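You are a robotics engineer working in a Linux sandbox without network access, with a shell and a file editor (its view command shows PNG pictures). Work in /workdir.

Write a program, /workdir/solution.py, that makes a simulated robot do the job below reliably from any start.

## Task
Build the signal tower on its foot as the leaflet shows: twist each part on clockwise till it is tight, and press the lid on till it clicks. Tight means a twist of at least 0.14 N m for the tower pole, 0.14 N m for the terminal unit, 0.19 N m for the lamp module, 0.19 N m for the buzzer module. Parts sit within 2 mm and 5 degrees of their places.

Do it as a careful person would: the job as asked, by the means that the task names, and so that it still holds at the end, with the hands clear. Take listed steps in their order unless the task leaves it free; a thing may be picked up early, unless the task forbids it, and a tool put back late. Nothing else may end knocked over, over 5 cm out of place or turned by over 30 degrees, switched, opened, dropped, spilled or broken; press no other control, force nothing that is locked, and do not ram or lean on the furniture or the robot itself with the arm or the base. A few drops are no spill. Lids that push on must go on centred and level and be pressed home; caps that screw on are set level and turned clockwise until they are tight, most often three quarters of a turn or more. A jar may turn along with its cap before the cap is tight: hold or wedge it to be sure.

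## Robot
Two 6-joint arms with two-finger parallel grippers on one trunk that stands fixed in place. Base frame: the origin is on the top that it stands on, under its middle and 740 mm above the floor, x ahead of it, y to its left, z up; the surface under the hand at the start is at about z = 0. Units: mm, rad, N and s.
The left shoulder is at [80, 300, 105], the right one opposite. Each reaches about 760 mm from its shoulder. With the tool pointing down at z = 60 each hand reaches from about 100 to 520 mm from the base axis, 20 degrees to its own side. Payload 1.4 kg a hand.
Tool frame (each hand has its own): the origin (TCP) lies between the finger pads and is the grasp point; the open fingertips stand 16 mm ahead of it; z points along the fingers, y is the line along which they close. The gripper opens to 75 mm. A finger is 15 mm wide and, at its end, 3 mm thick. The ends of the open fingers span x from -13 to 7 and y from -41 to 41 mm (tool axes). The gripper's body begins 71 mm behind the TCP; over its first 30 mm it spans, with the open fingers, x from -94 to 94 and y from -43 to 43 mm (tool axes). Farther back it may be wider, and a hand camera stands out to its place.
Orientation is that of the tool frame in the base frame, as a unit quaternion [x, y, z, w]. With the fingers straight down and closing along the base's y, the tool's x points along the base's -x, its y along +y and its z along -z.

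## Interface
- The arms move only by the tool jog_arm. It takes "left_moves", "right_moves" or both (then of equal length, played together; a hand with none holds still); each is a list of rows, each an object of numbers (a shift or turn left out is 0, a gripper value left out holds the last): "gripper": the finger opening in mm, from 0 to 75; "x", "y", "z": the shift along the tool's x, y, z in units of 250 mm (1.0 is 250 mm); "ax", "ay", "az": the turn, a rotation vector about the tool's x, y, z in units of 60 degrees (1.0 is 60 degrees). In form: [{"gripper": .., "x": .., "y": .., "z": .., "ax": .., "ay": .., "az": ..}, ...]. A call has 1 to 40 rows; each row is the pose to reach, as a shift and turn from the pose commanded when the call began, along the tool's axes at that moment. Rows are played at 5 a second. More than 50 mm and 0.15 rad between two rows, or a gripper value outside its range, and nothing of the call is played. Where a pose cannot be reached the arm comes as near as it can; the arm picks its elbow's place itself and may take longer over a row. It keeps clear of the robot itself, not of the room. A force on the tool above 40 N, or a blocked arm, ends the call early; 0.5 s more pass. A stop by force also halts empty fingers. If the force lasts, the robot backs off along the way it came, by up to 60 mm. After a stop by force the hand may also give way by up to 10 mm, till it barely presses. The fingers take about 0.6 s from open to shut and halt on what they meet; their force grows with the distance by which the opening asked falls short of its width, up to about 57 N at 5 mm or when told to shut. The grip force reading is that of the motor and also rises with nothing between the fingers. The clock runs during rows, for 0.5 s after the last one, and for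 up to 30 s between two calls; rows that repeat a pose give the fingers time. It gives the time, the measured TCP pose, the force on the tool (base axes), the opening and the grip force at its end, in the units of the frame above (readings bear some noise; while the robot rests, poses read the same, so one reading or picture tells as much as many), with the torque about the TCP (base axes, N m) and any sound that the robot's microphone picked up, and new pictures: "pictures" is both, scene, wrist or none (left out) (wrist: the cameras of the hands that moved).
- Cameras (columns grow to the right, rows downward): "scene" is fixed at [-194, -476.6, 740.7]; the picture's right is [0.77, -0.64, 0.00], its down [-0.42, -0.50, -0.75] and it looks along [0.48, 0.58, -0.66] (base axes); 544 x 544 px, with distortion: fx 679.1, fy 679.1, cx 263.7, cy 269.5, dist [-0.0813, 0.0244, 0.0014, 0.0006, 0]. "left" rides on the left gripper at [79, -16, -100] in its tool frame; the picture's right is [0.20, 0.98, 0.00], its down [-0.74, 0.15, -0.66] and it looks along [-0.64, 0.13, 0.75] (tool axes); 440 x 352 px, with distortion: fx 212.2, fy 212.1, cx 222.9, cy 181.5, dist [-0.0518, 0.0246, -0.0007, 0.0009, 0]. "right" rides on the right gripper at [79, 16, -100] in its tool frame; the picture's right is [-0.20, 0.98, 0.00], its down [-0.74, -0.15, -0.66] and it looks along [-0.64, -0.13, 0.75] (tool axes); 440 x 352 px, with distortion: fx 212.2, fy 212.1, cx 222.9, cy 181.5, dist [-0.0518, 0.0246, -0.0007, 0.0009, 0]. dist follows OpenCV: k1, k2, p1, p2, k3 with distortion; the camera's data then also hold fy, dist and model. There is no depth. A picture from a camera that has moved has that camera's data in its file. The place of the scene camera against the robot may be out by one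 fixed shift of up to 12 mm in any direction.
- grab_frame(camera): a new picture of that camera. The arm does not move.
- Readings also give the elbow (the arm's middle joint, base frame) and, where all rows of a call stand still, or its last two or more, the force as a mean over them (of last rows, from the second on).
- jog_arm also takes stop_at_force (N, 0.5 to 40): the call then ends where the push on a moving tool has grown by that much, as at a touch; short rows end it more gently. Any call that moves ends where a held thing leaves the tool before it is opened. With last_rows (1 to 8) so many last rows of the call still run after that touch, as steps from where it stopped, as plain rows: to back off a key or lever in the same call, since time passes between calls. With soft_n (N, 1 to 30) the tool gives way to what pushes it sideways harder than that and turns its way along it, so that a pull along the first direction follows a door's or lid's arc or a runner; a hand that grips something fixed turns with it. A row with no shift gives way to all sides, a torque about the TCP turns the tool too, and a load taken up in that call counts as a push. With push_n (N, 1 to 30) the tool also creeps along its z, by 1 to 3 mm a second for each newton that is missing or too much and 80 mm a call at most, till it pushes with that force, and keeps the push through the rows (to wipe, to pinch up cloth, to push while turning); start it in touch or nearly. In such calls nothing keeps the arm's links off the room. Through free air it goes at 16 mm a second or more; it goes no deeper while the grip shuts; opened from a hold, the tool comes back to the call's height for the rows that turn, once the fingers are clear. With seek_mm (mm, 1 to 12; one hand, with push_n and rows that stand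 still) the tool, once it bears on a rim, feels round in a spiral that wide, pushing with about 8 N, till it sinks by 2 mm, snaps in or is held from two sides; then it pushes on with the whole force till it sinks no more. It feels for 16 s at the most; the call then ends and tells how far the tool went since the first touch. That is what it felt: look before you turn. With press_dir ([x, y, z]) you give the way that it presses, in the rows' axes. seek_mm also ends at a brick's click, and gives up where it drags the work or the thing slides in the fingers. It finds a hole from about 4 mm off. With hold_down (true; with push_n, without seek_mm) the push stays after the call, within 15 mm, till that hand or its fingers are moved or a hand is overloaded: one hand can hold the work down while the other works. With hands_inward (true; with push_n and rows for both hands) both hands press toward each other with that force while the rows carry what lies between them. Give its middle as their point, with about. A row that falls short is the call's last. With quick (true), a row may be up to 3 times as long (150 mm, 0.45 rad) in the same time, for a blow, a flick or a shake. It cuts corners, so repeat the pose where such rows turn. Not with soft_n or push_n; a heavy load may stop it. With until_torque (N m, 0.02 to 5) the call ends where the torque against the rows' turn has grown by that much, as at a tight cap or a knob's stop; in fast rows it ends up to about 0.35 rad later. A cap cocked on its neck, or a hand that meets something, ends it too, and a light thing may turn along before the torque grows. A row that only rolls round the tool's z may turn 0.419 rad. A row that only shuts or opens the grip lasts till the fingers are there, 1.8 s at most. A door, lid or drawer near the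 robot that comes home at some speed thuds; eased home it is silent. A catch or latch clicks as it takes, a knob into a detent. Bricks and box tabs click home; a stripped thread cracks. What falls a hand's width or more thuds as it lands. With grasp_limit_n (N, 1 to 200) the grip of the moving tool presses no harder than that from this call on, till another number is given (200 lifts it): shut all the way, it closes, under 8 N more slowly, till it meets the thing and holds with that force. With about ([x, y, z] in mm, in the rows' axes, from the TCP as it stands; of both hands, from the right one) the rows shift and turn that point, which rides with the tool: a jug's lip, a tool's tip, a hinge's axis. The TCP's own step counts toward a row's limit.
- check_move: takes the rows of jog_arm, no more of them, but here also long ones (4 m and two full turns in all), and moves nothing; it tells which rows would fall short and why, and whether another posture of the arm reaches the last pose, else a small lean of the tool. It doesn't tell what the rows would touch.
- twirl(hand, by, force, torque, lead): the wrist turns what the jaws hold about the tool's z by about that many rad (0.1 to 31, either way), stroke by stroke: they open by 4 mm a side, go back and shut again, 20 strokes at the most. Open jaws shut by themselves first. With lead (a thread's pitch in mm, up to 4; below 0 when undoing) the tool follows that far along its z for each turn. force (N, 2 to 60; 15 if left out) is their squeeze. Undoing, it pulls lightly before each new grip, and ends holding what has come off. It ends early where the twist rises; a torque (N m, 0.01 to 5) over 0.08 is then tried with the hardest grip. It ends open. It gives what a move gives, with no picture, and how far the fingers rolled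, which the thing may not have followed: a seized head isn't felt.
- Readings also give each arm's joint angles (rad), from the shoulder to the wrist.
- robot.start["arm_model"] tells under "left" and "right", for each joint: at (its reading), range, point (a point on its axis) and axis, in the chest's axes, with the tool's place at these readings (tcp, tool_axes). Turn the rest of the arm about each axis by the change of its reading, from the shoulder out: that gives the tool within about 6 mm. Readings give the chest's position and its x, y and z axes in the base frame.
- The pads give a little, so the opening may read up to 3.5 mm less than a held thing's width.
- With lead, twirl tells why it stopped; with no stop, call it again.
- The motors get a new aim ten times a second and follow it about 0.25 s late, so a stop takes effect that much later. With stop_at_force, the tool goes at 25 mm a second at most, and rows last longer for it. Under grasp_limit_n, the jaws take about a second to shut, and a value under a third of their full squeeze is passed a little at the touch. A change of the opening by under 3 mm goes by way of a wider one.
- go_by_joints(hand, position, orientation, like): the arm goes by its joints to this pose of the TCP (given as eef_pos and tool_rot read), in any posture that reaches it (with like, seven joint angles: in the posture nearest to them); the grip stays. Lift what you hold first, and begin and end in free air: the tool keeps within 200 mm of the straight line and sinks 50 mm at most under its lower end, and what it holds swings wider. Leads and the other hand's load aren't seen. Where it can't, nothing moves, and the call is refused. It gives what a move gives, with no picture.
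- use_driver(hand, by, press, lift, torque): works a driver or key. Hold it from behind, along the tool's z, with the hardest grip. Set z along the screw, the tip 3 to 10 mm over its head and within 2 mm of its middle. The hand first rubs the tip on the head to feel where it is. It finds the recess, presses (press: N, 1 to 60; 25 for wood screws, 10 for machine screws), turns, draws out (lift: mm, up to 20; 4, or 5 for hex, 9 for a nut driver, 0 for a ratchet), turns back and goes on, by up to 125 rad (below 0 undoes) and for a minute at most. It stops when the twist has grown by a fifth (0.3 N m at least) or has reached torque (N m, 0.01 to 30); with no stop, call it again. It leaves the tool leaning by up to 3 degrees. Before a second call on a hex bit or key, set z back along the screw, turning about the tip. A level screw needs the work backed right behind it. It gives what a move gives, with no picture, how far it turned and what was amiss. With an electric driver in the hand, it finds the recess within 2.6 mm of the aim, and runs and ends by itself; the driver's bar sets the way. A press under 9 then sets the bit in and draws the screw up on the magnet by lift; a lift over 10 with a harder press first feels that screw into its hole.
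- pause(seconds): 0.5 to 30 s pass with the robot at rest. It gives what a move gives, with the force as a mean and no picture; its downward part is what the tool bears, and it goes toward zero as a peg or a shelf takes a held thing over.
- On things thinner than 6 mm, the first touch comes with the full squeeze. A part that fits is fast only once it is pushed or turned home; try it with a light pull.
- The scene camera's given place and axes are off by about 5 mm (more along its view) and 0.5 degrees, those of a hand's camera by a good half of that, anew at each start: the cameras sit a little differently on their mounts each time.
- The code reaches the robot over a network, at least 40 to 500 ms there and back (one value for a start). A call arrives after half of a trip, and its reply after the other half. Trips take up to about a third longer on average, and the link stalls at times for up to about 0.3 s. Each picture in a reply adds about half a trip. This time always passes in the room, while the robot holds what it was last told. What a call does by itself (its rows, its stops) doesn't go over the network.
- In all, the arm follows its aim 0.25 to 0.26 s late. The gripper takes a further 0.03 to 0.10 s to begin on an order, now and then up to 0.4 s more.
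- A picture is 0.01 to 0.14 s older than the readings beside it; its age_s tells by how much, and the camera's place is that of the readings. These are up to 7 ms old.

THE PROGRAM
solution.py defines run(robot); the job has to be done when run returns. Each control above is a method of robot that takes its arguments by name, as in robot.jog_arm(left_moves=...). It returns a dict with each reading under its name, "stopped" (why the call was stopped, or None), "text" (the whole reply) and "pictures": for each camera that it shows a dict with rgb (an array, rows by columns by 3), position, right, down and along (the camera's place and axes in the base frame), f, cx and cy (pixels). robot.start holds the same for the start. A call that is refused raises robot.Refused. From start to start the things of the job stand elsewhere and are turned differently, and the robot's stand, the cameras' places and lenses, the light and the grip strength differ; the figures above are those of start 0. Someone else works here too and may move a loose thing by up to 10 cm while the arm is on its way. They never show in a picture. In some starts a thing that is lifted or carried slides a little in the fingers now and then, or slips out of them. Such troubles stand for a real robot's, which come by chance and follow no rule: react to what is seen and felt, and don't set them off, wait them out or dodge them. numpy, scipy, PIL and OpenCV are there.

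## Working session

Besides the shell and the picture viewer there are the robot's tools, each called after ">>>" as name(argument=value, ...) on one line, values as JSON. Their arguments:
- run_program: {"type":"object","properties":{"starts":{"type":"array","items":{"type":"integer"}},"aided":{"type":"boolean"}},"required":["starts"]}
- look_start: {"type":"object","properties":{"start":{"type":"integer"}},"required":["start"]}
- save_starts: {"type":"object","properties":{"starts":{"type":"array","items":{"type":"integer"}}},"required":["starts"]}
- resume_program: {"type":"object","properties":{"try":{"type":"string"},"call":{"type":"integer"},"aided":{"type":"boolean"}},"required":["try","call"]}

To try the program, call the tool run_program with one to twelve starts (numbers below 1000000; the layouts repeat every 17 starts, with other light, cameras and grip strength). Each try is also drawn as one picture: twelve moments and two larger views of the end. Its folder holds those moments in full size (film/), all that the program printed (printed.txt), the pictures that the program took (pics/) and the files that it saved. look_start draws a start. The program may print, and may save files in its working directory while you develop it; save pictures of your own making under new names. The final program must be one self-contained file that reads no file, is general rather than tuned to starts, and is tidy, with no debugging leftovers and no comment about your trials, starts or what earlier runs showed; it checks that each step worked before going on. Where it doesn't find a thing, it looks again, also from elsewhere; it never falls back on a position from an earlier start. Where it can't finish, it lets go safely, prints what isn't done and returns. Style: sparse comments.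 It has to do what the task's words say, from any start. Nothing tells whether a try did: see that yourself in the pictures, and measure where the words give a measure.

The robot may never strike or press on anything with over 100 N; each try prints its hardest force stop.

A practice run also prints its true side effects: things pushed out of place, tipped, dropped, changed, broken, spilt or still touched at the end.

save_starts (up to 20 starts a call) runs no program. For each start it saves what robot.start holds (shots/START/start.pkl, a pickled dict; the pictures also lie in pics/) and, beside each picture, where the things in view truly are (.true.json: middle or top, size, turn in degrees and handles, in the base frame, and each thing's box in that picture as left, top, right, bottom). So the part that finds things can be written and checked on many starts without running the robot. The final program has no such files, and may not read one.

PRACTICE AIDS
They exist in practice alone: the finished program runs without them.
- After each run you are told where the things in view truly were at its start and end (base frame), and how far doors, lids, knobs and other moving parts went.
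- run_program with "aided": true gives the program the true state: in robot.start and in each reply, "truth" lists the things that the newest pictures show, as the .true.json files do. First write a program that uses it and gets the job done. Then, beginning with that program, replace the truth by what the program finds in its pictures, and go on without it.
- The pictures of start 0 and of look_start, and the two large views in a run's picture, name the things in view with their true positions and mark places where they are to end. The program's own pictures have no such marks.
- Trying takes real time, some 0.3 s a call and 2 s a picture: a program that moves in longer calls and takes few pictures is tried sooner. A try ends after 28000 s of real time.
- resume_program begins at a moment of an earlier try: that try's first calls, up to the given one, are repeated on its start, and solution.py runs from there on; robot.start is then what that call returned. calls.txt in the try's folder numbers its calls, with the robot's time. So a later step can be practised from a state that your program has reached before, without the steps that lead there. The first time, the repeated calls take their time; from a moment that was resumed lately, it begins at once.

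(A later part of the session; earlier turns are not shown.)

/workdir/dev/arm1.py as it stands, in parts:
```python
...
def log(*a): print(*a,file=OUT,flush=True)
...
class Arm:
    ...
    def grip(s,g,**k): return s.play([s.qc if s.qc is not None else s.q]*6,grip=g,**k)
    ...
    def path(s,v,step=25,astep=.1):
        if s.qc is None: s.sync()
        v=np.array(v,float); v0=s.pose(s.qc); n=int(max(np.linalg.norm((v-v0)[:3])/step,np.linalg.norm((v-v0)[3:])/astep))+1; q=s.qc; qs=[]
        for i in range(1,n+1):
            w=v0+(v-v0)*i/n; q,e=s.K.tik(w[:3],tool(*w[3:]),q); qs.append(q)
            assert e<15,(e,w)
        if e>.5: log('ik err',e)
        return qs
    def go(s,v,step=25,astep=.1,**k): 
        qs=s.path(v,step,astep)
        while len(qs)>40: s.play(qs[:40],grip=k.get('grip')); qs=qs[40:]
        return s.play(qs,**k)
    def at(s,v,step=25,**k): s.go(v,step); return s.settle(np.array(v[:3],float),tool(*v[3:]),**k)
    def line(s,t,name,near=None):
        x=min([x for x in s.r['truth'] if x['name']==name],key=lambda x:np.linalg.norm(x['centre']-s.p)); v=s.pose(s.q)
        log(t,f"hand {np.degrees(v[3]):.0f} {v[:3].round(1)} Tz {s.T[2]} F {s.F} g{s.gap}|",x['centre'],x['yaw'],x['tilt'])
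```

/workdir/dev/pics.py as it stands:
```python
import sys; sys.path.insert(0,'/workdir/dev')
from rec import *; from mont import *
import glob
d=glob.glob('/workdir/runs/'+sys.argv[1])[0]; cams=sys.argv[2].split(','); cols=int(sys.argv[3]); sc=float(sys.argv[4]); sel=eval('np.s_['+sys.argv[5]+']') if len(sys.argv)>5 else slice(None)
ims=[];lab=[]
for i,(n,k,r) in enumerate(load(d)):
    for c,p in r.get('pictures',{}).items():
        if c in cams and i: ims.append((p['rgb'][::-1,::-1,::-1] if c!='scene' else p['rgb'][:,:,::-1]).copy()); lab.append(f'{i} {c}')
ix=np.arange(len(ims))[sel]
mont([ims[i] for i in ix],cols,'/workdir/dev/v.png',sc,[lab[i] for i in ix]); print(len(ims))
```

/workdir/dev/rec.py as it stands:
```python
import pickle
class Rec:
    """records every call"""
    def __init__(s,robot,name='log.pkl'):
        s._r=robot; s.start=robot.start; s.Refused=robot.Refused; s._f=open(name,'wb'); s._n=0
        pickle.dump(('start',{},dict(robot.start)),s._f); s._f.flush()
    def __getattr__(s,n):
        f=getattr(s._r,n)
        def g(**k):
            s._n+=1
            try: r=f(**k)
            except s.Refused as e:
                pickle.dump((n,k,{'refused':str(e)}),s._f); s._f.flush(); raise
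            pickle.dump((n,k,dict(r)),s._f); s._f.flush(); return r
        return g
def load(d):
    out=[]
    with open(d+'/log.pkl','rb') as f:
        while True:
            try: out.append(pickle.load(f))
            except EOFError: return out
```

```bash
cd /workdir; cat runs/011*/out.txt
```

```text
grip hand -46 [173.1 166.8  28.4] Tz -0.04 F [ 0.3 -0.1 -0.3] g49.2| [174.0, 167.0, 21.0] 10.0 0
over hand 63 [300.7 121.1 103.7] Tz 0.02 F [-0.3  0.6 -0.8] g49.2| [302.0, 121.0, 96.0] 119.0 1
z101 hand 63 [301.8 120.5 103.7] Tz 0.0 F [ 2.4 -1.6  1.1] g49.2| [302.0, 121.0, 96.0] 119.0 1
z98 hand 63 [301.7 121.  102.5] Tz 0.01 F [ 0.6 -1.2  1.1] g49.2| [302.0, 121.0, 95.0] 119.0 1
z95 hand 63 [301.5 120.5 101.5] Tz -0.01 F [ 1.8 -2.   4.4] g49.2| [302.0, 120.0, 94.0] 119.0 1
z92 hand 63 [299.9 120.7  97.6] Tz 0.03 F [ 1.3 -0.5  3.2] g49.2| [300.0, 120.0, 90.0] 119.0 0
z89 hand 63 [299.5 120.3  97.1] Tz 0.06 F [ 2.6 -0.6  6.2] g49.2| [300.0, 120.0, 90.0] 119.0 0
z86 hand 63 [299.2 120.1  97.2] Tz -0.01 F [ 2.1 -0.8  9.2] g49.2| [300.0, 120.0, 90.0] 119.0 0
0 hand 3 [299.1 119.1  95.9] Tz 0.04 F [-3.1  1.9  3.6] g49.2| [300.0, 120.0, 90.0] 60.0 0
-69 hand -66 [298.8 118.7  95.8] Tz 0.08 F [ 2.7 -2.6  8.1] g49.2| [300.0, 120.0, 89.0] -9.0 0
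-138 hand -135 [298.7 119.7  95.4] Tz 0.06 F [ 1.7 -3.   7.2] g49.2| [300.0, 120.0, 89.0] -78.0 0
regrip hand 63 [299.4 120.3  94.6] Tz 0.04 F [-0.2 -0.4 -0.2] g49.2| [300.0, 120.0, 89.0] -79.0 0
0 hand 3 [299.3 119.4  93.2] Tz 0.03 F [-1.8  1.1  1.1] g49.2| [300.0, 120.0, 89.0] -138.0 0
-69 hand -66 [299.1 118.4  93. ] Tz 0.06 F [ 1.  -1.6  3.8] g49.2| [300.0, 120.0, 89.0] 153.0 0
-138 hand -135 [299.  119.5  92.9] Tz 0.06 F [ 0.2 -3.1  4.9] g49.2| [300.0, 120.0, 88.0] 84.0 0
regrip hand 63 [299.3 120.3  93.2] Tz 0.03 F [-0.9  0.  -0.2] g49.2| [300.0, 120.0, 88.0] 82.0 0
0 hand 3 [299.  119.3  91.7] Tz 0.09 F [-2.6  0.4  2. ] g49.3| [300.0, 120.0, 88.0] 23.0 0
-69 hand -66 [299.  118.5  91.7] Tz 0.08 F [ 1.  -1.7  4.8] g49.2| [300.0, 120.0, 88.0] -46.0 0
-138 hand -135 [298.7 119.9  91.6] Tz 0.07 F [ 1.1 -2.8  5. ] g49.2| [300.0, 120.0, 87.0] -115.0 0
regrip hand 63 [299.7 120.7  93.4] Tz 0.01 F [ 0.1 -0.5 -0.3] g49.4| [300.0, 120.0, 87.0] -116.0 0
0 hand 3 [299.5 119.6  92.2] Tz 0.07 F [-2.7  0.6  1.5] g49.5| [300.0, 120.0, 87.0] -176.0 0
-69 hand -66 [299.  118.5  92. ] Tz 0.07 F [ 0.7 -1.3  2.6] g49.4| [300.0, 120.0, 87.0] 115.0 0
-138 hand -135 [298.9 119.9  91.8] Tz 0.07 F [ 0.3 -1.6  5. ] g49.4| [300.0, 120.0, 87.0] 46.0 0
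regrip hand 63 [300.1 120.5  92.9] Tz -0.02 F [ 0.6 -0.5 -0.1] g49.3| [300.0, 120.0, 87.0] 45.0 0
0 hand 3 [299.3 119.3  91.6] Tz 0.06 F [-2.6  1.6  0.9] g49.3| [300.0, 120.0, 86.0] -15.0 0
-69 hand -66 [299.  118.5  91.7] Tz 0.07 F [ 0.2 -2.2  4.7] g49.3| [300.0, 120.0, 86.0] -84.0 0
-138 hand -136 [298.8 120.   90.9] Tz 0.11 F [ 0.3 -2.4  5.4] g49.3| [300.0, 120.0, 86.0] -154.0 0
regrip hand 63 [299.3 120.7  93.3] Tz -0.03 F [ 0.7  0.5 -0.3] g49.3| [300.0, 120.0, 86.0] -154.0 0
0 hand 3 [300.  119.4  92.6] Tz 0.09 F [-2.3  1.5  1.7] g49.3| [300.0, 120.0, 86.0] 146.0 0
-69 hand -64 [300.5 115.   91.3] Tz 0.42 F [ 0.4 -2.   2.8] g49.7| [300.0, 120.0, 85.0] 119.0 0
calls 55
regrip 10 14.6 hand -0 [299.1 119.8  92.1] Tz -0.01 F [-1.6  1.2 -0.2] g49.0| [300.0, 120.0, 85.0] 119.0 0
-6 hand -1 [299.2 119.3  92. ] Tz 0.52 F [-2.8  0.   0.1] g49.0| [300.0, 120.0, 85.0] 119.0 0
-11 hand -8 [301.7 119.   91.4] Tz 0.29 F [-3.6  1.7  0.7] g49.5| [300.0, 120.0, 85.0] 119.0 0
-17 hand -14 [301.4 118.6  91.8] Tz 0.25 F [-3.   1.7  0.8] g49.4| [300.0, 120.0, 85.0] 119.0 0
-29 hand -24 [300.2 118.4  91.2] Tz 0.41 F [-3.3  2.1  0.4] g49.9| [300.0, 120.0, 85.0] 119.0 0
regrip 20 16.2 hand 0 [300.2 120.4  91.4] Tz 0.0 F [ 0.6 -1.1 -0.2] g49.0| [300.0, 120.0, 85.0] 119.0 0
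-6 hand -1 [299.6 119.   90.8] Tz 0.57 F [-0.3 -0.4 -0.5] g49.0| [300.0, 120.0, 85.0] 119.0 0
-11 hand -5 [300.3 119.3  90.5] Tz 0.59 F [-3.5  2.7 -0.3] g49.5| [300.0, 120.0, 85.0] 119.0 0
-17 hand -13 [301.  119.   90.7] Tz 0.36 F [-2.6  1.2 -1.6] g49.2| [300.0, 120.0, 85.0] 119.0 0
-29 hand -22 [300.6 118.4  90.4] Tz 0.67 F [-1.6  1.1  0. ] g49.6| [300.0, 120.0, 85.0] 119.0 0
regrip 40 34.1 hand 0 [300.1 119.9  90.3] Tz 0.03 F [-0.5 -0.1  0.4] g48.7| [300.0, 120.0, 85.0] 119.0 0
-6 hand -0 [299.9 119.2  90.3] Tz 0.64 F [-1.2 -1.2 -0.1] g48.7| [300.0, 120.0, 85.0] 119.0 0
-11 hand -2 [300.3 119.2  90.1] Tz 1.22 F [-2.2 -0.1 -0.3] g48.8| [300.0, 120.0, 85.0] 119.0 0
-17 hand -8 [302.1 118.5  89.9] Tz 0.99 F [-1.8  0.5 -0.6] g49.1| [300.0, 120.0, 85.0] 119.0 0
-29 hand -19 [301.6 117.8  89.7] Tz 1.15 F [-3.6  3.1  0.6] g49.0| [300.0, 120.0, 85.0] 119.0 0
regrip 200 56.6 hand 0 [300.6 120.7  92.8] Tz 0.03 F [-0.4 -1.8  0.6] g48.5| [300.0, 120.0, 85.0] 119.0 0
-6 hand -0 [299.3 119.4  92. ] Tz 0.66 F [-3.3  0.8 -0.8] g48.5| [300.0, 120.0, 85.0] 119.0 0
-11 hand -1 [299.3 119.3  92. ] Tz 1.52 F [-5.6  1.4 -0.2] g48.5| [300.0, 120.0, 85.0] 119.0 0
-17 hand -3 [299.4 118.7  91.8] Tz 2.05 F [-4.5  2.  -0.5] g48.6| [300.0, 120.0, 85.0] 119.0 0
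-29 hand -17 [301.  117.8  91.8] Tz 1.55 F [-2.3  1.2  0.7] g48.7| [300.0, 120.0, 85.0] 119.0 0
```

```bash
cd /workdir; cat > solution.py <<'EOF'
import sys; sys.path.insert(0,'/workdir/dev')
from arm1 import *
def run(robot):
    robot=Rec(robot); a=Arm(robot,'left'); F=[300.3,120.2]; t=.6
    a.grip(75); a.go([*F,150,-1,.3]); a.go([*F,170,0,.5])
    for n,P,y0,seat in (('lamp module',[374,284],0,99),('buzzer module',[374,54],-1.2,134)):
        a.go([*P,seat+70,y0,t]); a.at([*P,80,y0,t],pictures='wrist'); a.at([*P,22,y0,t],pictures='wrist'); a.grip(0,grasp_limit_n=20,pictures='wrist'); a.line('grip',n); robot.grab_frame(camera='right')
        a.go([*P,seat+50,y0,t]); a.go([*F,seat+50,.2,t]); a.at([*F,seat+34,.2,t],pictures='wrist'); a.line('over',n); robot.grab_frame(camera='right')
        for z in range(seat+29,seat+13,-3): a.go([*F,z,.2,t]); a.line(f'z{z}',n)
        robot.grab_frame(camera='left'); done=False
        for k in range(5):
            if k: a.grip(70); a.at([*F,seat+22,.2,t]); a.grip(0,grasp_limit_n=20); a.line('regrip',n)
            for y in np.arange(0,-1.5,-.2):
                a.go([*F,seat+15,y,t]); a.line(f'{np.degrees(y):.0f}',n)
                if abs(a.T[2])>.45: done=True; break
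            if done: break
        a.grip(75,pictures='wrist'); a.line('open',n); robot.grab_frame(camera='right'); a.go([*F,seat+70,-.5,t])
        log('calls',robot._n)
EOF
```

```text
(no output)
```

>>> resume_program(try="011_start0", call=157, aided=true)

```text
start 0: the program ran to its end; ended at 696 s after 164 calls; force stops 0; side effects: none; picture: runs/012_start0/film.png
truly, at the start (base frame, mm): tower pole middle [246.0, 40.0, 30.0], turned 21.0 degrees; terminal unit middle [174.0, 167.0, 21.0], turned 10.0 degrees; lamp module middle [388.0, -105.0, 21.0], turned -7.0 degrees; lamp module middle [374.0, 284.0, 21.0], turned -103.0 degrees; lamp module middle [191.0, -132.0, 21.0], turned 40.0 degrees; buzzer module middle [374.0, 54.0, 21.0], turned -136.0 degrees; tower lid middle [173.0, 64.0, 8.0], turned 167.0 degrees; small maze ring middle [456.0, -311.0, 9.0], turned -30.0 degrees; brass nut middle [445.0, -450.0, 8.0], turned -90.0 degrees; clear cover middle [295.0, -430.0, 22.0], turned -70.0 degrees; cover rest middle [295.0, -430.0, 6.0], turned -90.0 degrees; leaflet middle [569.0, 120.0, 133.0], turned -90.0 degrees; ring binder middle [530.0, 620.0, 159.0], turned -90.0 degrees; leaflet middle [591.0, -680.0, 133.0], turned -90.0 degrees
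truly, at the end (base frame, mm): tower pole middle [300.0, 120.0, 44.0], turned 95.0 degrees; terminal unit middle [300.0, 120.0, 85.0], turned 110.0 degrees; lamp module middle [388.0, -105.0, 21.0], turned -7.0 degrees; lamp module middle [78.0, -24.0, 25.0], turned -166.0 degrees; lamp module middle [191.0, -132.0, 21.0], turned 40.0 degrees; buzzer module middle [394.0, 170.0, 25.0], turned 178.0 degrees; tower lid middle [173.0, 64.0, 8.0], turned 167.0 degrees; small maze ring middle [456.0, -311.0, 9.0], turned -30.0 degrees; leaflet middle [569.0, 120.0, 133.0], turned -90.0 degrees; clear cover middle [295.0, -430.0, 22.0], turned -70.0 degrees; cover rest middle [295.0, -430.0, 6.0], turned -90.0 degrees; brass nut middle [445.0, -450.0, 8.0], turned -90.0 degrees
```

```bash
cd /workdir; cat runs/012*/out.txt; python3 dev/pics.py '012*' left,right 5 0.7
```

```text
grip hand 0 [374.1 284.8  21.1] Tz -0.03 F [-0.3  0.1  0.1] g49.0| [374.0, 286.0, 21.0] -103.0 0
over hand 13 [305.2 149.5 150.4] Tz -0.02 F [-1.4  5.5  8. ] g48.6| [311.0, 156.0, 129.0] -86.0 25
z128 hand 13 [306.5 149.7 149.8] Tz -0.02 F [ 0.1  4.  11.5] g48.7| [312.0, 157.0, 128.0] -86.0 23
z125 hand 13 [307.5 149.8 149. ] Tz -0.03 F [ 0.5  4.  11.5] g48.7| [313.0, 157.0, 128.0] -86.0 21
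z122 hand 13 [309.8 150.  147.3] Tz -0.07 F [ 0.2  4.5 12.2] g48.7| [315.0, 157.0, 127.0] -85.0 17
z119 hand 14 [312.6 150.4 145.5] Tz -0.09 F [ 0.8  5.7 11.5] g48.7| [317.0, 158.0, 126.0] -85.0 12
z116 hand 14 [314.6 150.2 144.4] Tz -0.06 F [ 1.7  5.2 13.8] g48.7| [319.0, 157.0, 124.0] -85.0 9
z113 hand 14 [316.2 150.5 143.2] Tz -0.07 F [ 0.5  4.9 13.7] g48.7| [320.0, 158.0, 124.0] -85.0 7
0 hand 5 [320.3 148.5 142.5] Tz 0.05 F [ 0.8  3.4 11.6] g48.6| [324.0, 155.0, 123.0] -94.0 7
-11 hand -6 [324.3 145.2 142.5] Tz 0.06 F [ 0.6  4.1 12. ] g48.6| [329.0, 151.0, 123.0] -105.0 7
-23 hand -16 [328.3 140.8 142.7] Tz 0.07 F [ 1.   3.6 11.4] g48.6| [334.0, 147.0, 124.0] -115.0 7
-34 hand -28 [332.7 134.1 142.9] Tz 0.08 F [2.1 3.  9. ] g48.6| [339.0, 139.0, 124.0] -127.0 7
-46 hand -40 [334.8 126.8 143.4] Tz 0.13 F [3.7 2.1 6.5] g48.6| [341.0, 131.0, 124.0] -139.0 8
-57 hand -52 [336.  121.7 143.1] Tz 0.05 F [-0.5  4.4  4.4] g48.6| [343.0, 125.0, 124.0] -152.0 9
-69 hand -65 [337.6 117.1 143.8] Tz 0.04 F [0.  2.4 5.4] g48.6| [345.0, 119.0, 124.0] -164.0 10
-80 hand -78 [338.4 111.7 133.1] Tz 0.05 F [ 1.3 -0.8 -0.9] g48.6| [347.0, 112.0, 114.0] -178.0 11
regrip hand 11 [293.1 117.3 112.4] Tz 0.04 F [-1.6  3.   0.5] g48.7| [322.0, 38.0, 25.0] 153.0 90
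0 hand 3 [297.1 121.  112.6] Tz 0.35 F [-1.9 -4.4  2.8] g49.1| [322.0, 38.0, 25.0] 153.0 90
-11 hand -8 [300.8 120.8 112.7] Tz 0.39 F [ 0.6 -4.7  0.6] g49.0| [322.0, 38.0, 25.0] 153.0 90
STOP stopped in row 3 (left hand): the held thing left the tool; the commanded pose is now the measured one
   > stopped in row 3 (left hand): the held thing left the tool; the commanded pose is now the measured one
-23 hand -22 [306.7 116.9 117.4] Tz 0.03 F [0.3 0.1 0.5] g34.6| [322.0, 38.0, 25.0] 153.0 90
STOP stopped (left hand): the held thing left the tool; the commanded pose is now the measured one
   > stopped (left hand): the held thing left the tool; the commanded pose is now the measured one
-34 hand -32 [310.8 114.1 122.6] Tz 0.02 F [ 1.6 -3.1  2.9] g0.4| [322.0, 38.0, 25.0] 153.0 90
-46 hand -44 [310.8 114.4 122.3] Tz 0.04 F [ 0.8 -1.9  0.7] g0.6| [322.0, 38.0, 25.0] 153.0 90
-57 hand -55 [309.6 115.  121.9] Tz 0.06 F [-2.3 -0.9 -0.4] g0.4| [322.0, 38.0, 25.0] 153.0 90
-69 hand -67 [310.2 115.  122. ] Tz 0.07 F [-2.8  0.1 -0.2] g0.4| [322.0, 38.0, 25.0] 153.0 90
-80 hand -78 [311.1 114.4 121.9] Tz 0.07 F [-2.9  0.2 -0.5] g0.4| [322.0, 38.0, 25.0] 153.0 90
regrip hand 11 [299.6 118.8 118.5] Tz 0.03 F [-0.6  1.6  0.2] g38.7| [322.0, 38.0, 25.0] 153.0 90
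0 hand 1 [303.2 119.9 118.6] Tz 0.25 F [ 0.8 -3.2  2.9] g37.3| [322.0, 38.0, 25.0] 153.0 90
STOP stopped in row 3 (left hand): the held thing left the tool; the commanded pose is now the measured one
   > stopped in row 3 (left hand): the held thing left the tool; the commanded pose is now the measured one
-11 hand -10 [311.3 117.3 121.6] Tz -0.05 F [ 0.7 -0.5  0.7] g20.0| [322.0, 38.0, 25.0] 153.0 90
-23 hand -21 [308.6 117.  121.9] Tz 0.09 F [ 2.2 -2.7  4.3] g0.0| [322.0, 38.0, 25.0] 153.0 90
-34 hand -32 [308.8 117.3 122.3] Tz 0.09 F [ 2.2 -2.6  3.6] g0.0| [322.0, 38.0, 25.0] 153.0 90
-46 hand -44 [308.2 116.2 122.7] Tz 0.09 F [ 1.1 -1.6  2.2] g0.0| [322.0, 38.0, 25.0] 153.0 90
-57 hand -55 [306.9 116.7 121.2] Tz 0.08 F [-2.9  0.4  0.6] g0.0| [322.0, 38.0, 25.0] 153.0 90
-69 hand -67 [307.9 116.6 121.6] Tz 0.06 F [-3.9  1.   1.3] g0.0| [322.0, 38.0, 25.0] 153.0 90
-80 hand -78 [308.8 116.3 122.1] Tz 0.05 F [-3.6  0.   1.7] g0.0| [322.0, 38.0, 25.0] 153.0 90
regrip hand 11 [296.7 118.9 117.7] Tz 0.01 F [ 0.1 -0.4  0.9] g38.8| [322.0, 38.0, 25.0] 153.0 90
0 hand 4 [299.3 121.2 117.4] Tz 0.42 F [-0.7 -2.4  3.5] g39.0| [322.0, 38.0, 25.0] 153.0 90
-11 hand -11 [302.8 119.2 117.4] Tz 0.15 F [ 0.7 -3.1  2.9] g36.9| [322.0, 38.0, 25.0] 153.0 90
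STOP stopped in row 3 (left hand): the held thing left the tool; the commanded pose is now the measured one
   > stopped in row 3 (left hand): the held thing left the tool; the commanded pose is now the measured one
-23 hand -22 [310.4 115.4 121.1] Tz -0.02 F [ 0.4 -1.   1.6] g20.5| [322.0, 38.0, 25.0] 153.0 90
-34 hand -32 [310.2 114.6 122.9] Tz 0.08 F [ 2.1 -3.1  3.3] g0.0| [322.0, 38.0, 25.0] 153.0 90
-46 hand -44 [309.3 115.5 122.3] Tz 0.06 F [ 1.1 -2.4  1.7] g0.0| [322.0, 38.0, 25.0] 153.0 90
-57 hand -55 [308.2 116.2 121.6] Tz 0.06 F [-1.1  1.   0.2] g0.0| [322.0, 38.0, 25.0] 153.0 90
-69 hand -67 [309.3 116.3 122. ] Tz 0.08 F [-2.6  1.7  0.1] g0.0| [322.0, 38.0, 25.0] 153.0 90
-80 hand -78 [309.3 115.9 122. ] Tz 0.07 F [-2.7  0.1  0. ] g0.0| [322.0, 38.0, 25.0] 153.0 90
regrip hand 11 [298.8 119.8 119.7] Tz 0.04 F [-0.5  1.5 -0.2] g38.8| [322.0, 38.0, 25.0] 153.0 90
0 hand 1 [302.  120.6 119. ] Tz 0.14 F [ 0.6 -3.2  5.1] g37.2| [322.0, 38.0, 25.0] 153.0 90
STOP stopped in row 3 (left hand): the held thing left the tool; the commanded pose is now the measured one
   > stopped in row 3 (left hand): the held thing left the tool; the commanded pose is now the measured one
-11 hand -10 [310.6 116.7 122.9] Tz -0.06 F [ 0.7 -0.5  1. ] g18.7| [322.0, 38.0, 25.0] 153.0 90
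-23 hand -21 [309.  117.3 122.5] Tz 0.06 F [ 1.6 -3.4  4.4] g0.0| [322.0, 38.0, 25.0] 153.0 90
-34 hand -32 [309.  117.3 122.7] Tz 0.05 F [ 1.1 -1.9  3.9] g0.0| [322.0, 38.0, 25.0] 153.0 90
-46 hand -44 [308.9 117.  122.7] Tz 0.05 F [-0.1 -1.5  1.8] g0.0| [322.0, 38.0, 25.0] 153.0 90
-57 hand -56 [307.7 116.9 121.4] Tz 0.03 F [-2.6  1.1  0.6] g0.0| [322.0, 38.0, 25.0] 153.0 90
-69 hand -67 [308.6 116.2 122.1] Tz 0.06 F [-3.5  1.   0.8] g0.0| [322.0, 38.0, 25.0] 153.0 90
-80 hand -78 [309.1 116.5 121.6] Tz 0.08 F [-2.5 -0.6  0.6] g0.0| [322.0, 38.0, 25.0] 153.0 90
open hand -80 [305.6 120.7 117.3] Tz -0.01 F [-0.7  0.9  0.4] g74.5| [322.0, 38.0, 25.0] 153.0 90
calls 86
grip hand -69 [372.8  54.4  21.4] Tz 0.0 F [-0.2  0.5 -0.5] g49.2| [377.0, 46.0, 21.0] -135.0 0
over hand 12 [299.2 120.1 167.2] Tz 0.02 F [-0.9 -0.9 -0.7] g49.2| [309.0, 122.0, 167.0] -55.0 1
z163 hand 11 [297.6 120.2 163.6] Tz 0.0 F [ 1.  -1.2  1.9] g49.2| [308.0, 123.0, 164.0] -55.0 1
z160 hand 12 [297.9 120.7 159.7] Tz -0.01 F [ 1.4 -2.7  2.1] g49.2| [308.0, 123.0, 160.0] -55.0 1
z157 hand 11 [298.2 119.6 158.1] Tz -0.02 F [ 0.4 -2.3  1.8] g49.2| [308.0, 122.0, 158.0] -55.0 1
z154 hand 12 [298.3 120.3 154.4] Tz 0.03 F [ 1.1 -2.7  2.4] g49.2| [308.0, 122.0, 155.0] -55.0 1
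z151 hand 11 [298.3 119.5 152.2] Tz -0.03 F [ 1.3 -1.9  2.3] g49.2| [309.0, 122.0, 153.0] -55.0 1
z148 hand 12 [299.  120.1 149.5] Tz 0.03 F [ 1.5 -2.1  2.8] g49.2| [309.0, 122.0, 150.0] -55.0 1
0 hand 2 [298.4 121.7 147.3] Tz 0.05 F [ 1.8 -3.2  2.4] g49.2| [308.0, 121.0, 148.0] -65.0 1
-11 hand -10 [299.1 122.2 147.8] Tz 0.05 F [ 1.8 -4.1  2.5] g49.2| [308.0, 120.0, 148.0] -77.0 1
-23 hand -21 [299.  121.  147.9] Tz 0.07 F [ 2.3 -3.7  0.8] g49.2| [308.0, 117.0, 148.0] -88.0 1
-34 hand -33 [299.5 121.5 147.3] Tz 0.03 F [ 2.5 -2.6  2.9] g49.2| [308.0, 116.0, 148.0] -99.0 1
-46 hand -44 [299.5 121.5 147.8] Tz 0.09 F [-0.2 -1.8  0.1] g49.2| [307.0, 115.0, 148.0] -111.0 1
-57 hand -55 [300.4 121.5 147.4] Tz 0.04 F [-2.9  0.4 -2.1] g49.2| [305.0, 114.0, 148.0] -122.0 1
-69 hand -67 [299.6 121.7 145.3] Tz 0.05 F [-3.8 -0.5 -4.6] g49.2| [304.0, 113.0, 146.0] -134.0 1
-80 hand -79 [299.9 122.  144.8] Tz 0.03 F [-4.3 -0.4 -3.5] g49.2| [302.0, 112.0, 145.0] -145.0 1
regrip hand 11 [300.4 119.3 156.1] Tz 0.03 F [-0.4 -1.2 -0.8] g0.0| [394.0, 170.0, 25.0] 178.0 90
0 hand 2 [298.8 121.  149.1] Tz 0.04 F [ 0.5 -3.2  2.3] g0.0| [394.0, 170.0, 25.0] 178.0 90
-11 hand -10 [300.7 120.1 150.2] Tz 0.02 F [ 1.6 -3.5  1.9] g0.0| [394.0, 170.0, 25.0] 178.0 90
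-23 hand -21 [299.9 120.4 149.5] Tz 0.04 F [ 1.2 -2.5  1.9] g0.0| [394.0, 170.0, 25.0] 178.0 90
-34 hand -33 [300.2 120.9 149.3] Tz 0.04 F [ 0.8 -2.7  3.5] g0.0| [394.0, 170.0, 25.0] 178.0 90
-46 hand -44 [301.1 121.1 148.4] Tz 0.05 F [ 1.3 -2.3  1.3] g0.0| [394.0, 170.0, 25.0] 178.0 90
-57 hand -55 [300.7 120.8 147.7] Tz 0.04 F [-2.9 -0.3 -3.1] g0.0| [394.0, 170.0, 25.0] 178.0 90
-69 hand -67 [300.2 121.2 146.5] Tz 0.0 F [-3.2  0.  -3.1] g0.0| [394.0, 170.0, 25.0] 178.0 90
-80 hand -79 [300.1 120.  146.2] Tz 0.05 F [-3.9  0.4 -3.3] g0.0| [394.0, 170.0, 25.0] 178.0 90
regrip hand 11 [300.7 120.5 157.4] Tz 0.0 F [-0.8  2.4 -1.2] g0.0| [394.0, 170.0, 25.0] 178.0 90
0 hand 1 [300.4 119.  149. ] Tz 0.09 F [ 1.9 -3.8  2.7] g0.0| [394.0, 170.0, 25.0] 178.0 90
-11 hand -10 [300.1 119.7 149.5] Tz 0.03 F [ 0.  -3.6  1.3] g0.0| [394.0, 170.0, 25.0] 178.0 90
-23 hand -21 [300.4 120.9 149.5] Tz 0.08 F [ 1.4 -2.9  2.6] g0.0| [394.0, 170.0, 25.0] 178.0 90
-34 hand -33 [299.9 120.9 149. ] Tz 0.04 F [ 1.6 -1.9  1.7] g0.0| [394.0, 170.0, 25.0] 178.0 90
-46 hand -44 [300.1 120.7 149.2] Tz 0.04 F [ 0.  -2.3  1.5] g0.0| [394.0, 170.0, 25.0] 178.0 90
-57 hand -56 [300.2 120.2 147.1] Tz 0.04 F [-2.9  0.2 -3.3] g0.0| [394.0, 170.0, 25.0] 178.0 90
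-69 hand -67 [299.7 120.4 146.3] Tz 0.03 F [-2.6  1.4 -2.8] g0.0| [394.0, 170.0, 25.0] 178.0 90
-80 hand -79 [298.6 121.  145.9] Tz 0.07 F [-3.3 -0.5 -2.6] g0.0| [394.0, 170.0, 25.0] 178.0 90
regrip hand 12 [300.7 119.9 156.5] Tz -0.03 F [-0.8 -0.5 -1. ] g0.0| [394.0, 170.0, 25.0] 178.0 90
0 hand 1 [299.4 121.1 148.8] Tz 0.03 F [ 0.8 -3.6  2.6] g0.0| [394.0, 170.0, 25.0] 178.0 90
-11 hand -10 [299.3 120.6 149.3] Tz 0.02 F [ 0.4 -3.3  2.4] g0.0| [394.0, 170.0, 25.0] 178.0 90
-23 hand -21 [299.6 120.6 148.8] Tz 0.06 F [ 1.6 -2.8  1.9] g0.0| [394.0, 170.0, 25.0] 178.0 90
-34 hand -32 [300.6 120.6 149.5] Tz 0.07 F [ 2.1 -2.1  1.6] g0.0| [394.0, 170.0, 25.0] 178.0 90
-46 hand -44 [300.7 120.6 148.8] Tz 0.04 F [ 0.6 -1.9  1.2] g0.0| [394.0, 170.0, 25.0] 178.0 90
-57 hand -55 [300.6 120.9 147.7] Tz 0.05 F [-3.8  0.5 -2.4] g0.0| [394.0, 170.0, 25.0] 178.0 90
-69 hand -67 [300.4 120.5 146.4] Tz 0.06 F [-3.9  1.5 -3. ] g0.0| [394.0, 170.0, 25.0] 178.0 90
-80 hand -79 [299.3 121.  146.2] Tz 0.04 F [-3.6  0.8 -2.9] g0.0| [394.0, 170.0, 25.0] 178.0 90
regrip hand 11 [300.7 119.1 155.9] Tz 0.01 F [-0.5  1.3 -1. ] g0.0| [394.0, 170.0, 25.0] 178.0 90
0 hand 2 [298.5 122.7 149.3] Tz 0.03 F [ 0.8 -2.9  1.9] g0.0| [394.0, 170.0, 25.0] 178.0 90
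-11 hand -10 [299.6 119.9 149.3] Tz 0.07 F [ 2.3 -3.5  2.9] g0.0| [394.0, 170.0, 25.0] 178.0 90
-23 hand -21 [300.3 120.  149.6] Tz 0.06 F [ 1.6 -2.9  2.7] g0.0| [394.0, 170.0, 25.0] 178.0 90
-34 hand -32 [300.1 120.6 149.3] Tz 0.05 F [ 1.6 -2.8  1.6] g0.0| [394.0, 170.0, 25.0] 178.0 90
-46 hand -44 [300.2 120.1 149.3] Tz 0.05 F [ 0.6 -1.6  1.6] g0.0| [394.0, 170.0, 25.0] 178.0 90
-57 hand -55 [300.4 120.1 148.3] Tz 0.11 F [-2.8  0.3 -2.7] g0.0| [394.0, 170.0, 25.0] 178.0 90
-69 hand -67 [299.7 120.8 145.9] Tz 0.06 F [-3.4 -0.4 -2.7] g0.0| [394.0, 170.0, 25.0] 178.0 90
-80 hand -79 [299.5 121.1 145.6] Tz 0.06 F [-4.2  0.  -3. ] g0.0| [394.0, 170.0, 25.0] 178.0 90
open hand -80 [298.6 121.2 146.5] Tz 0.05 F [-3.8  0.4 -3.1] g74.8| [394.0, 170.0, 25.0] 178.0 90
calls 164
18
```

View /workdir/dev/v.png

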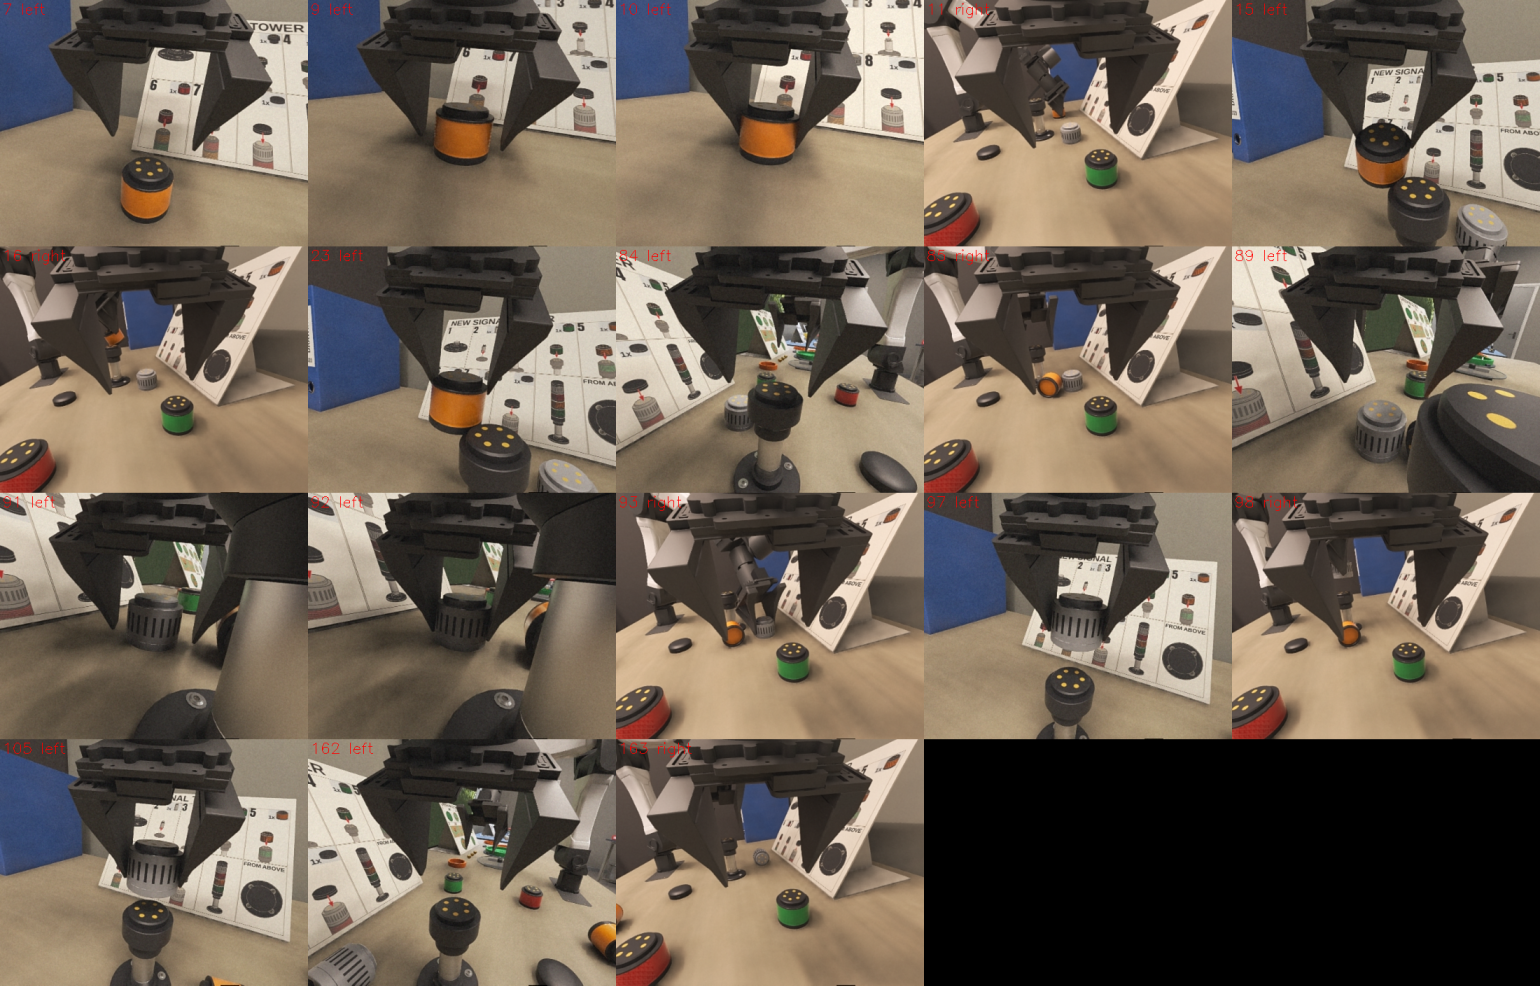

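```bash
cd /workdir; python3 - <<'EOF'
import sys; sys.path.insert(0,'dev')
from rec import *
L=load('runs/012_start0')
for i in (10,12,13,14,15):
    n,k,r=L[i]
    print(i,r['time_s'],len(k['left_moves']),r['left_eef_pos'],r['left_force'],r['left_finger_gap'],r['left_grip_force'],[(t['centre'],t['yaw'],t['tilt']) for t in r['truth'] if t['name']=='lamp module' and t['centre'][1]>100])
EOF
```

```text
10 415.7 6 [375.5, 285.4, 29.7] [-0.3, 0.1, 0.1] 49.0 16.8 [([374.0, 286.0, 21.0], -103.0, 0)]
12 418.2 6 [373.2, 284.2, 146.6] [-0.2, 0.8, -2.5] 48.7 16.7 [([372.0, 285.0, 114.0], -98.0, 3)]
13 420.4 8 [302.8, 141.5, 156.5] [1.5, 9.1, -0.7] 49.0 17.7 [([311.0, 157.0, 129.0], -87.0, 20)]
14 421.2 1 [300.6, 140.9, 155.5] [1.3, 3.6, 9.7] 48.6 16.8 [([310.0, 157.0, 129.0], -86.0, 25)]
15 425.2 17 [301.5, 141.0, 155.1] [-1.4, 5.5, 8.0] 48.6 16.0 [([311.0, 156.0, 129.0], -86.0, 25)]
```

```bash
cd /workdir; cat >> dev/arm1.py <<'EOF'
    def thing(s,name): return min([x for x in s.r['truth'] if x['name']==name],key=lambda x:np.linalg.norm(x['centre']-s.p))
    def off(s,name): return np.array(s.thing(name)['centre'])-s.p
EOF
cat > solution.py <<'EOF'
import sys; sys.path.insert(0,'/workdir/dev')
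from arm1 import *
def run(robot):
    robot=Rec(robot); a=Arm(robot,'left'); F=[300.3,120.2]; t=.6
    for n,P,y0,seat in (('lamp module',[374,284],0,99),):
        a.grip(0,grasp_limit_n=200); a.line('grip',n)
        a.go([*P,seat+80,y0,t]); a.line('up',n); log(a.off(n))
        if abs(a.off(n)[2])>8: return
        a.go([*F,seat+80,.2,t]); a.at([*F,seat+50,.2,t],pictures='wrist'); o=a.off(n); a.line('over',n); G=np.array(F)-o[:2]; z0=int(seat+21-o[2])
        a.at([*G,z0+12,.2,t],pictures='wrist')
        for z in range(z0+7,z0-9,-3): a.go([*G,z,.2,t]); a.line(f'z{z}',n)
        robot.grab_frame(camera='left'); done=False
        for k in range(4):
            if k: a.grip(70); a.at([*F,seat+22,.2,t]); a.grip(0,grasp_limit_n=25); a.line('regrip',n)
            for y in np.arange(0,-1.5,-.2 if k==0 else -.35):
                a.go([*F,z0-7,y,t]); a.line(f'{np.degrees(y):.0f}',n)
                if abs(a.T[2])>.45: done=True; break
            if done or np.linalg.norm(a.thing(n)['centre'][:2]-np.array(F))>2: break
        log('calls',robot._n)
EOF
```

```text
(no output)
```

>>> resume_program(try="012_start0", call=166, aided=true)

```text
start 0: the program ran to its end; ended at 503 s after 50 calls; force stops 0; side effects: tw orange is still touched; picture: runs/013_start0/film.png
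truly, at the start (base frame, mm): tower pole middle [246.0, 40.0, 30.0], turned 21.0 degrees; terminal unit middle [174.0, 167.0, 21.0], turned 10.0 degrees; lamp module middle [388.0, -105.0, 21.0], turned -7.0 degrees; lamp module middle [374.0, 284.0, 21.0], turned -103.0 degrees; lamp module middle [191.0, -132.0, 21.0], turned 40.0 degrees; buzzer module middle [374.0, 54.0, 21.0], turned -136.0 degrees; tower lid middle [173.0, 64.0, 8.0], turned 167.0 degrees; small maze ring middle [456.0, -311.0, 9.0], turned -30.0 degrees; brass nut middle [445.0, -450.0, 8.0], turned -90.0 degrees; clear cover middle [295.0, -430.0, 22.0], turned -70.0 degrees; cover rest middle [295.0, -430.0, 6.0], turned -90.0 degrees; leaflet middle [569.0, 120.0, 133.0], turned -90.0 degrees; ring binder middle [530.0, 620.0, 159.0], turned -90.0 degrees; leaflet middle [591.0, -680.0, 133.0], turned -90.0 degrees
truly, at the end (base frame, mm): tower pole middle [300.0, 120.0, 44.0], turned 95.0 degrees; terminal unit middle [300.0, 120.0, 85.0], turned 110.0 degrees; lamp module middle [388.0, -105.0, 21.0], turned -7.0 degrees; lamp module middle [300.0, 119.0, 121.0], turned -89.0 degrees; lamp module middle [191.0, -132.0, 21.0], turned 40.0 degrees; buzzer module middle [374.0, 54.0, 21.0], turned -136.0 degrees; tower lid middle [173.0, 64.0, 8.0], turned 167.0 degrees; small maze ring middle [456.0, -311.0, 9.0], turned -30.0 degrees; leaflet middle [569.0, 120.0, 133.0], turned -90.0 degrees; clear cover middle [295.0, -430.0, 22.0], turned -70.0 degrees; cover rest middle [295.0, -430.0, 6.0], turned -90.0 degrees
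```

```bash
cd /workdir; cat runs/013*/out.txt
```

```text
grip hand 0 [373.4 285.1  20.5] Tz -0.03 F [-0.2 -0.2 -0.2] g48.5| [374.0, 286.0, 21.0] -103.0 0
up hand 0 [378.6 284.1 172.1] Tz -0.05 F [-0.7  2.  -2.5] g48.5| [379.0, 286.0, 172.0] -103.0 1
[ 0.44  1.87 -0.14]
over hand 11 [298.8 120.6 147.9] Tz -0.01 F [ 1.  -0.3 -1. ] g48.5| [300.0, 121.0, 148.0] -91.0 1
z126 hand 12 [298.5 119.8 128.8] Tz -0.01 F [ 0.8 -1.   2.4] g48.5| [299.0, 120.0, 129.0] -91.0 1
z123 hand 12 [298.  120.4 127.4] Tz -0.02 F [-0.2 -1.3  1.4] g48.5| [299.0, 120.0, 127.0] -91.0 1
z120 hand 12 [299.3 119.9 125.1] Tz -0.01 F [ 1.  -0.3  3.2] g48.5| [300.0, 119.0, 125.0] -91.0 0
z117 hand 12 [299.3 119.9 122. ] Tz 0.02 F [-0.6 -1.1  0.8] g48.5| [300.0, 120.0, 122.0] -91.0 0
z114 hand 12 [299.2 120.  120.8] Tz -0.01 F [-0.5 -1.7  4. ] g48.5| [300.0, 120.0, 121.0] -91.0 0
z111 hand 12 [299.2 120.  120.3] Tz -0.02 F [-0.8 -1.4  7.3] g48.5| [300.0, 120.0, 121.0] -91.0 0
0 hand 2 [299.2 120.4 120.1] Tz 0.12 F [-1.2 -2.8  7. ] g48.5| [300.0, 120.0, 121.0] -101.0 1
-11 hand -10 [299.4 120.2 120.7] Tz 0.16 F [-2.1 -2.2  6.4] g48.5| [300.0, 120.0, 121.0] -113.0 0
-23 hand -21 [299.5 120.2 120. ] Tz 0.13 F [-1.2 -0.3  7.6] g48.5| [300.0, 119.0, 121.0] -124.0 0
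-34 hand -32 [299.6 120.3 120.2] Tz 0.15 F [-1.4 -1.5  7.5] g48.5| [300.0, 120.0, 121.0] -135.0 0
-46 hand -44 [299.1 120.2 119.7] Tz 0.16 F [-1.5 -0.3  6.3] g48.5| [300.0, 120.0, 121.0] -146.0 0
-57 hand -55 [298.7 120.5 119.8] Tz 0.19 F [-4.8  3.2  4.3] g48.5| [300.0, 120.0, 121.0] -157.0 1
-69 hand -66 [298.7 120.4 120.2] Tz 0.2 F [-5.3  1.2  3.9] g48.5| [300.0, 120.0, 121.0] -169.0 1
-80 hand -78 [298.8 120.2 120.3] Tz 0.18 F [-4.4  2.3  4.4] g48.5| [300.0, 120.0, 121.0] 180.0 1
regrip hand 11 [301.3 120.1 122.6] Tz 0.05 F [0.2 0.  0.4] g48.8| [300.0, 120.0, 121.0] 179.0 0
0 hand 1 [302.2 119.6 122.3] Tz 0.12 F [-2.2 -2.1  6.4] g48.7| [300.0, 120.0, 121.0] 169.0 0
-20 hand -18 [302.2 119.4 121.9] Tz 0.14 F [-1.4 -0.8  6.3] g48.7| [301.0, 120.0, 121.0] 149.0 0
-40 hand -38 [301.5 118.6 121.7] Tz 0.15 F [-1.9 -0.1  8.3] g48.7| [300.0, 120.0, 121.0] 130.0 0
-60 hand -58 [301.  118.  121.9] Tz 0.13 F [-4.9  1.7  3.9] g48.7| [300.0, 120.0, 121.0] 110.0 0
-80 hand -77 [299.6 117.7 121.6] Tz 0.19 F [-4.4  0.7  4.5] g48.7| [300.0, 119.0, 121.0] 91.0 0
regrip hand 12 [300.9 120.  120.4] Tz 0.0 F [-2.1  1.3 -0.1] g48.7| [300.0, 120.0, 121.0] 90.0 0
0 hand 2 [301.  120.5 120.5] Tz 0.11 F [-1.  -2.3  5.6] g48.7| [300.0, 120.0, 121.0] 80.0 1
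-20 hand -18 [301.1 119.8 119.7] Tz 0.16 F [-1.8 -1.3  6.2] g48.7| [300.0, 120.0, 121.0] 60.0 0
-40 hand -38 [301.2 119.1 120.5] Tz 0.15 F [-1.4  0.2  6.3] g48.7| [301.0, 119.0, 121.0] 41.0 1
-60 hand -57 [299.9 118.8 119.7] Tz 0.19 F [-5.1  1.6  3.4] g48.7| [300.0, 120.0, 121.0] 21.0 0
-80 hand -78 [299.9 118.6 119.5] Tz 0.14 F [-5.   2.2  3.8] g48.7| [300.0, 119.0, 121.0] 1.0 0
regrip hand 11 [300.1 119.6 121.7] Tz 0.0 F [ 0.8 -1.1  0.2] g48.7| [300.0, 120.0, 121.0] 0.0 0
0 hand 2 [300.7 120.1 120.8] Tz 0.13 F [-0.9 -2.3  5.2] g48.8| [300.0, 120.0, 121.0] -10.0 0
-20 hand -18 [301.  120.1 120.3] Tz 0.14 F [-1.5 -1.6  6.3] g48.7| [301.0, 120.0, 121.0] -30.0 0
-40 hand -38 [301.  119.7 120.9] Tz 0.14 F [-0.6 -0.8  4.5] g48.7| [301.0, 120.0, 121.0] -49.0 1
-60 hand -58 [299.9 119.  120.1] Tz 0.2 F [-5.4  2.   4.1] g48.7| [300.0, 119.0, 121.0] -70.0 0
-80 hand -77 [300.1 118.9 120.4] Tz 0.16 F [-5.2  1.3  2.6] g48.7| [300.0, 119.0, 121.0] -89.0 0
calls 50
```

```bash
cd /workdir; cat > solution.py <<'EOF'
import sys; sys.path.insert(0,'/workdir/dev')
from arm1 import *
def run(robot):
    robot=Rec(robot); a=Arm(robot,'left'); b=Arm(robot,'right'); F=[300.3,120.2]; t=.6
    b.go([250,-330,150,0,.3])
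    a.grip(75); a.go([*F,150,-1,.3]); a.go([*F,200,-.5,.5])
    for n,P,y0,seat in (('lamp module',[388,-105],-.9,99),('lamp module',[374,284],0,134)):
        a.go([*P,seat+100,y0,t]); a.at([*P,80,y0,t],pictures='wrist'); a.at([*P,22,y0,t],pictures='wrist')
        a.grip(0,grasp_limit_n=200); a.line('grip',n)
        a.go([*P,seat+100,y0,t]); a.line('up',n); log(a.off(n))
        if abs(a.off(n)[2])>8: return
        a.go([*F,seat+100,.2,t]); a.at([*F,seat+50,.2,t],pictures='wrist'); o=a.off(n); a.line('over',n); G=np.array(F)-o[:2]; z0=int(seat+21-o[2])
        a.at([*G,z0+12,.2,t],pictures='wrist'); log('calls',robot._n)
        for z in range(z0+4,z0-9,-4): a.go([*G,z,.2,t]); a.line(f'z{z}',n)
        robot.grab_frame(camera='left'); done=False
        for k in range(4):
            if k: a.grip(70); a.at([*F,seat+22,.2,t]); a.grip(0,grasp_limit_n=25); a.line('regrip',n)
            for y in np.arange(0,-1.5,-.2 if k==0 else -.45):
                a.go([*F,z0-7,y,t]); a.line(f'{np.degrees(y):.0f}',n)
                if abs(a.T[2])>.45: done=True; break
            if done or np.linalg.norm(a.thing(n)['centre'][:2]-np.array(F))>2: break
        log('calls',robot._n)
        if not done: return
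        a.grip(75,pictures='wrist'); a.line('open',n); a.go([*F,seat+100,-.5,t])
EOF
```

```text
(no output)
```

>>> resume_program(try="011_start0", call=157, aided=true)

```text
start 0: the program ran to its end; ended at 524 s after 70 calls; force stops 0; side effects: none; picture: runs/014_start0/film.png
truly, at the start (base frame, mm): tower pole middle [246.0, 40.0, 30.0], turned 21.0 degrees; terminal unit middle [174.0, 167.0, 21.0], turned 10.0 degrees; lamp module middle [388.0, -105.0, 21.0], turned -7.0 degrees; lamp module middle [374.0, 284.0, 21.0], turned -103.0 degrees; lamp module middle [191.0, -132.0, 21.0], turned 40.0 degrees; buzzer module middle [374.0, 54.0, 21.0], turned -136.0 degrees; tower lid middle [173.0, 64.0, 8.0], turned 167.0 degrees; small maze ring middle [456.0, -311.0, 9.0], turned -30.0 degrees; brass nut middle [445.0, -450.0, 8.0], turned -90.0 degrees; clear cover middle [295.0, -430.0, 22.0], turned -70.0 degrees; cover rest middle [295.0, -430.0, 6.0], turned -90.0 degrees; leaflet middle [569.0, 120.0, 133.0], turned -90.0 degrees; ring binder middle [530.0, 620.0, 159.0], turned -90.0 degrees; leaflet middle [591.0, -680.0, 133.0], turned -90.0 degrees
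truly, at the end (base frame, mm): tower pole middle [300.0, 120.0, 44.0], turned 95.0 degrees; terminal unit middle [300.0, 120.0, 85.0], turned 110.0 degrees; lamp module middle [300.0, 120.0, 122.0], turned -34.0 degrees; lamp module middle [300.0, 120.0, 158.0], turned 178.0 degrees; buzzer module middle [374.0, 54.0, 21.0], turned -136.0 degrees; tower lid middle [173.0, 64.0, 8.0], turned 167.0 degrees; clear cover middle [295.0, -430.0, 22.0], turned -70.0 degrees; cover rest middle [295.0, -430.0, 6.0], turned -90.0 degrees; small maze ring middle [456.0, -311.0, 9.0], turned -30.0 degrees; brass nut middle [445.0, -450.0, 8.0], turned -90.0 degrees; leaflet middle [569.0, 120.0, 133.0], turned -90.0 degrees
```

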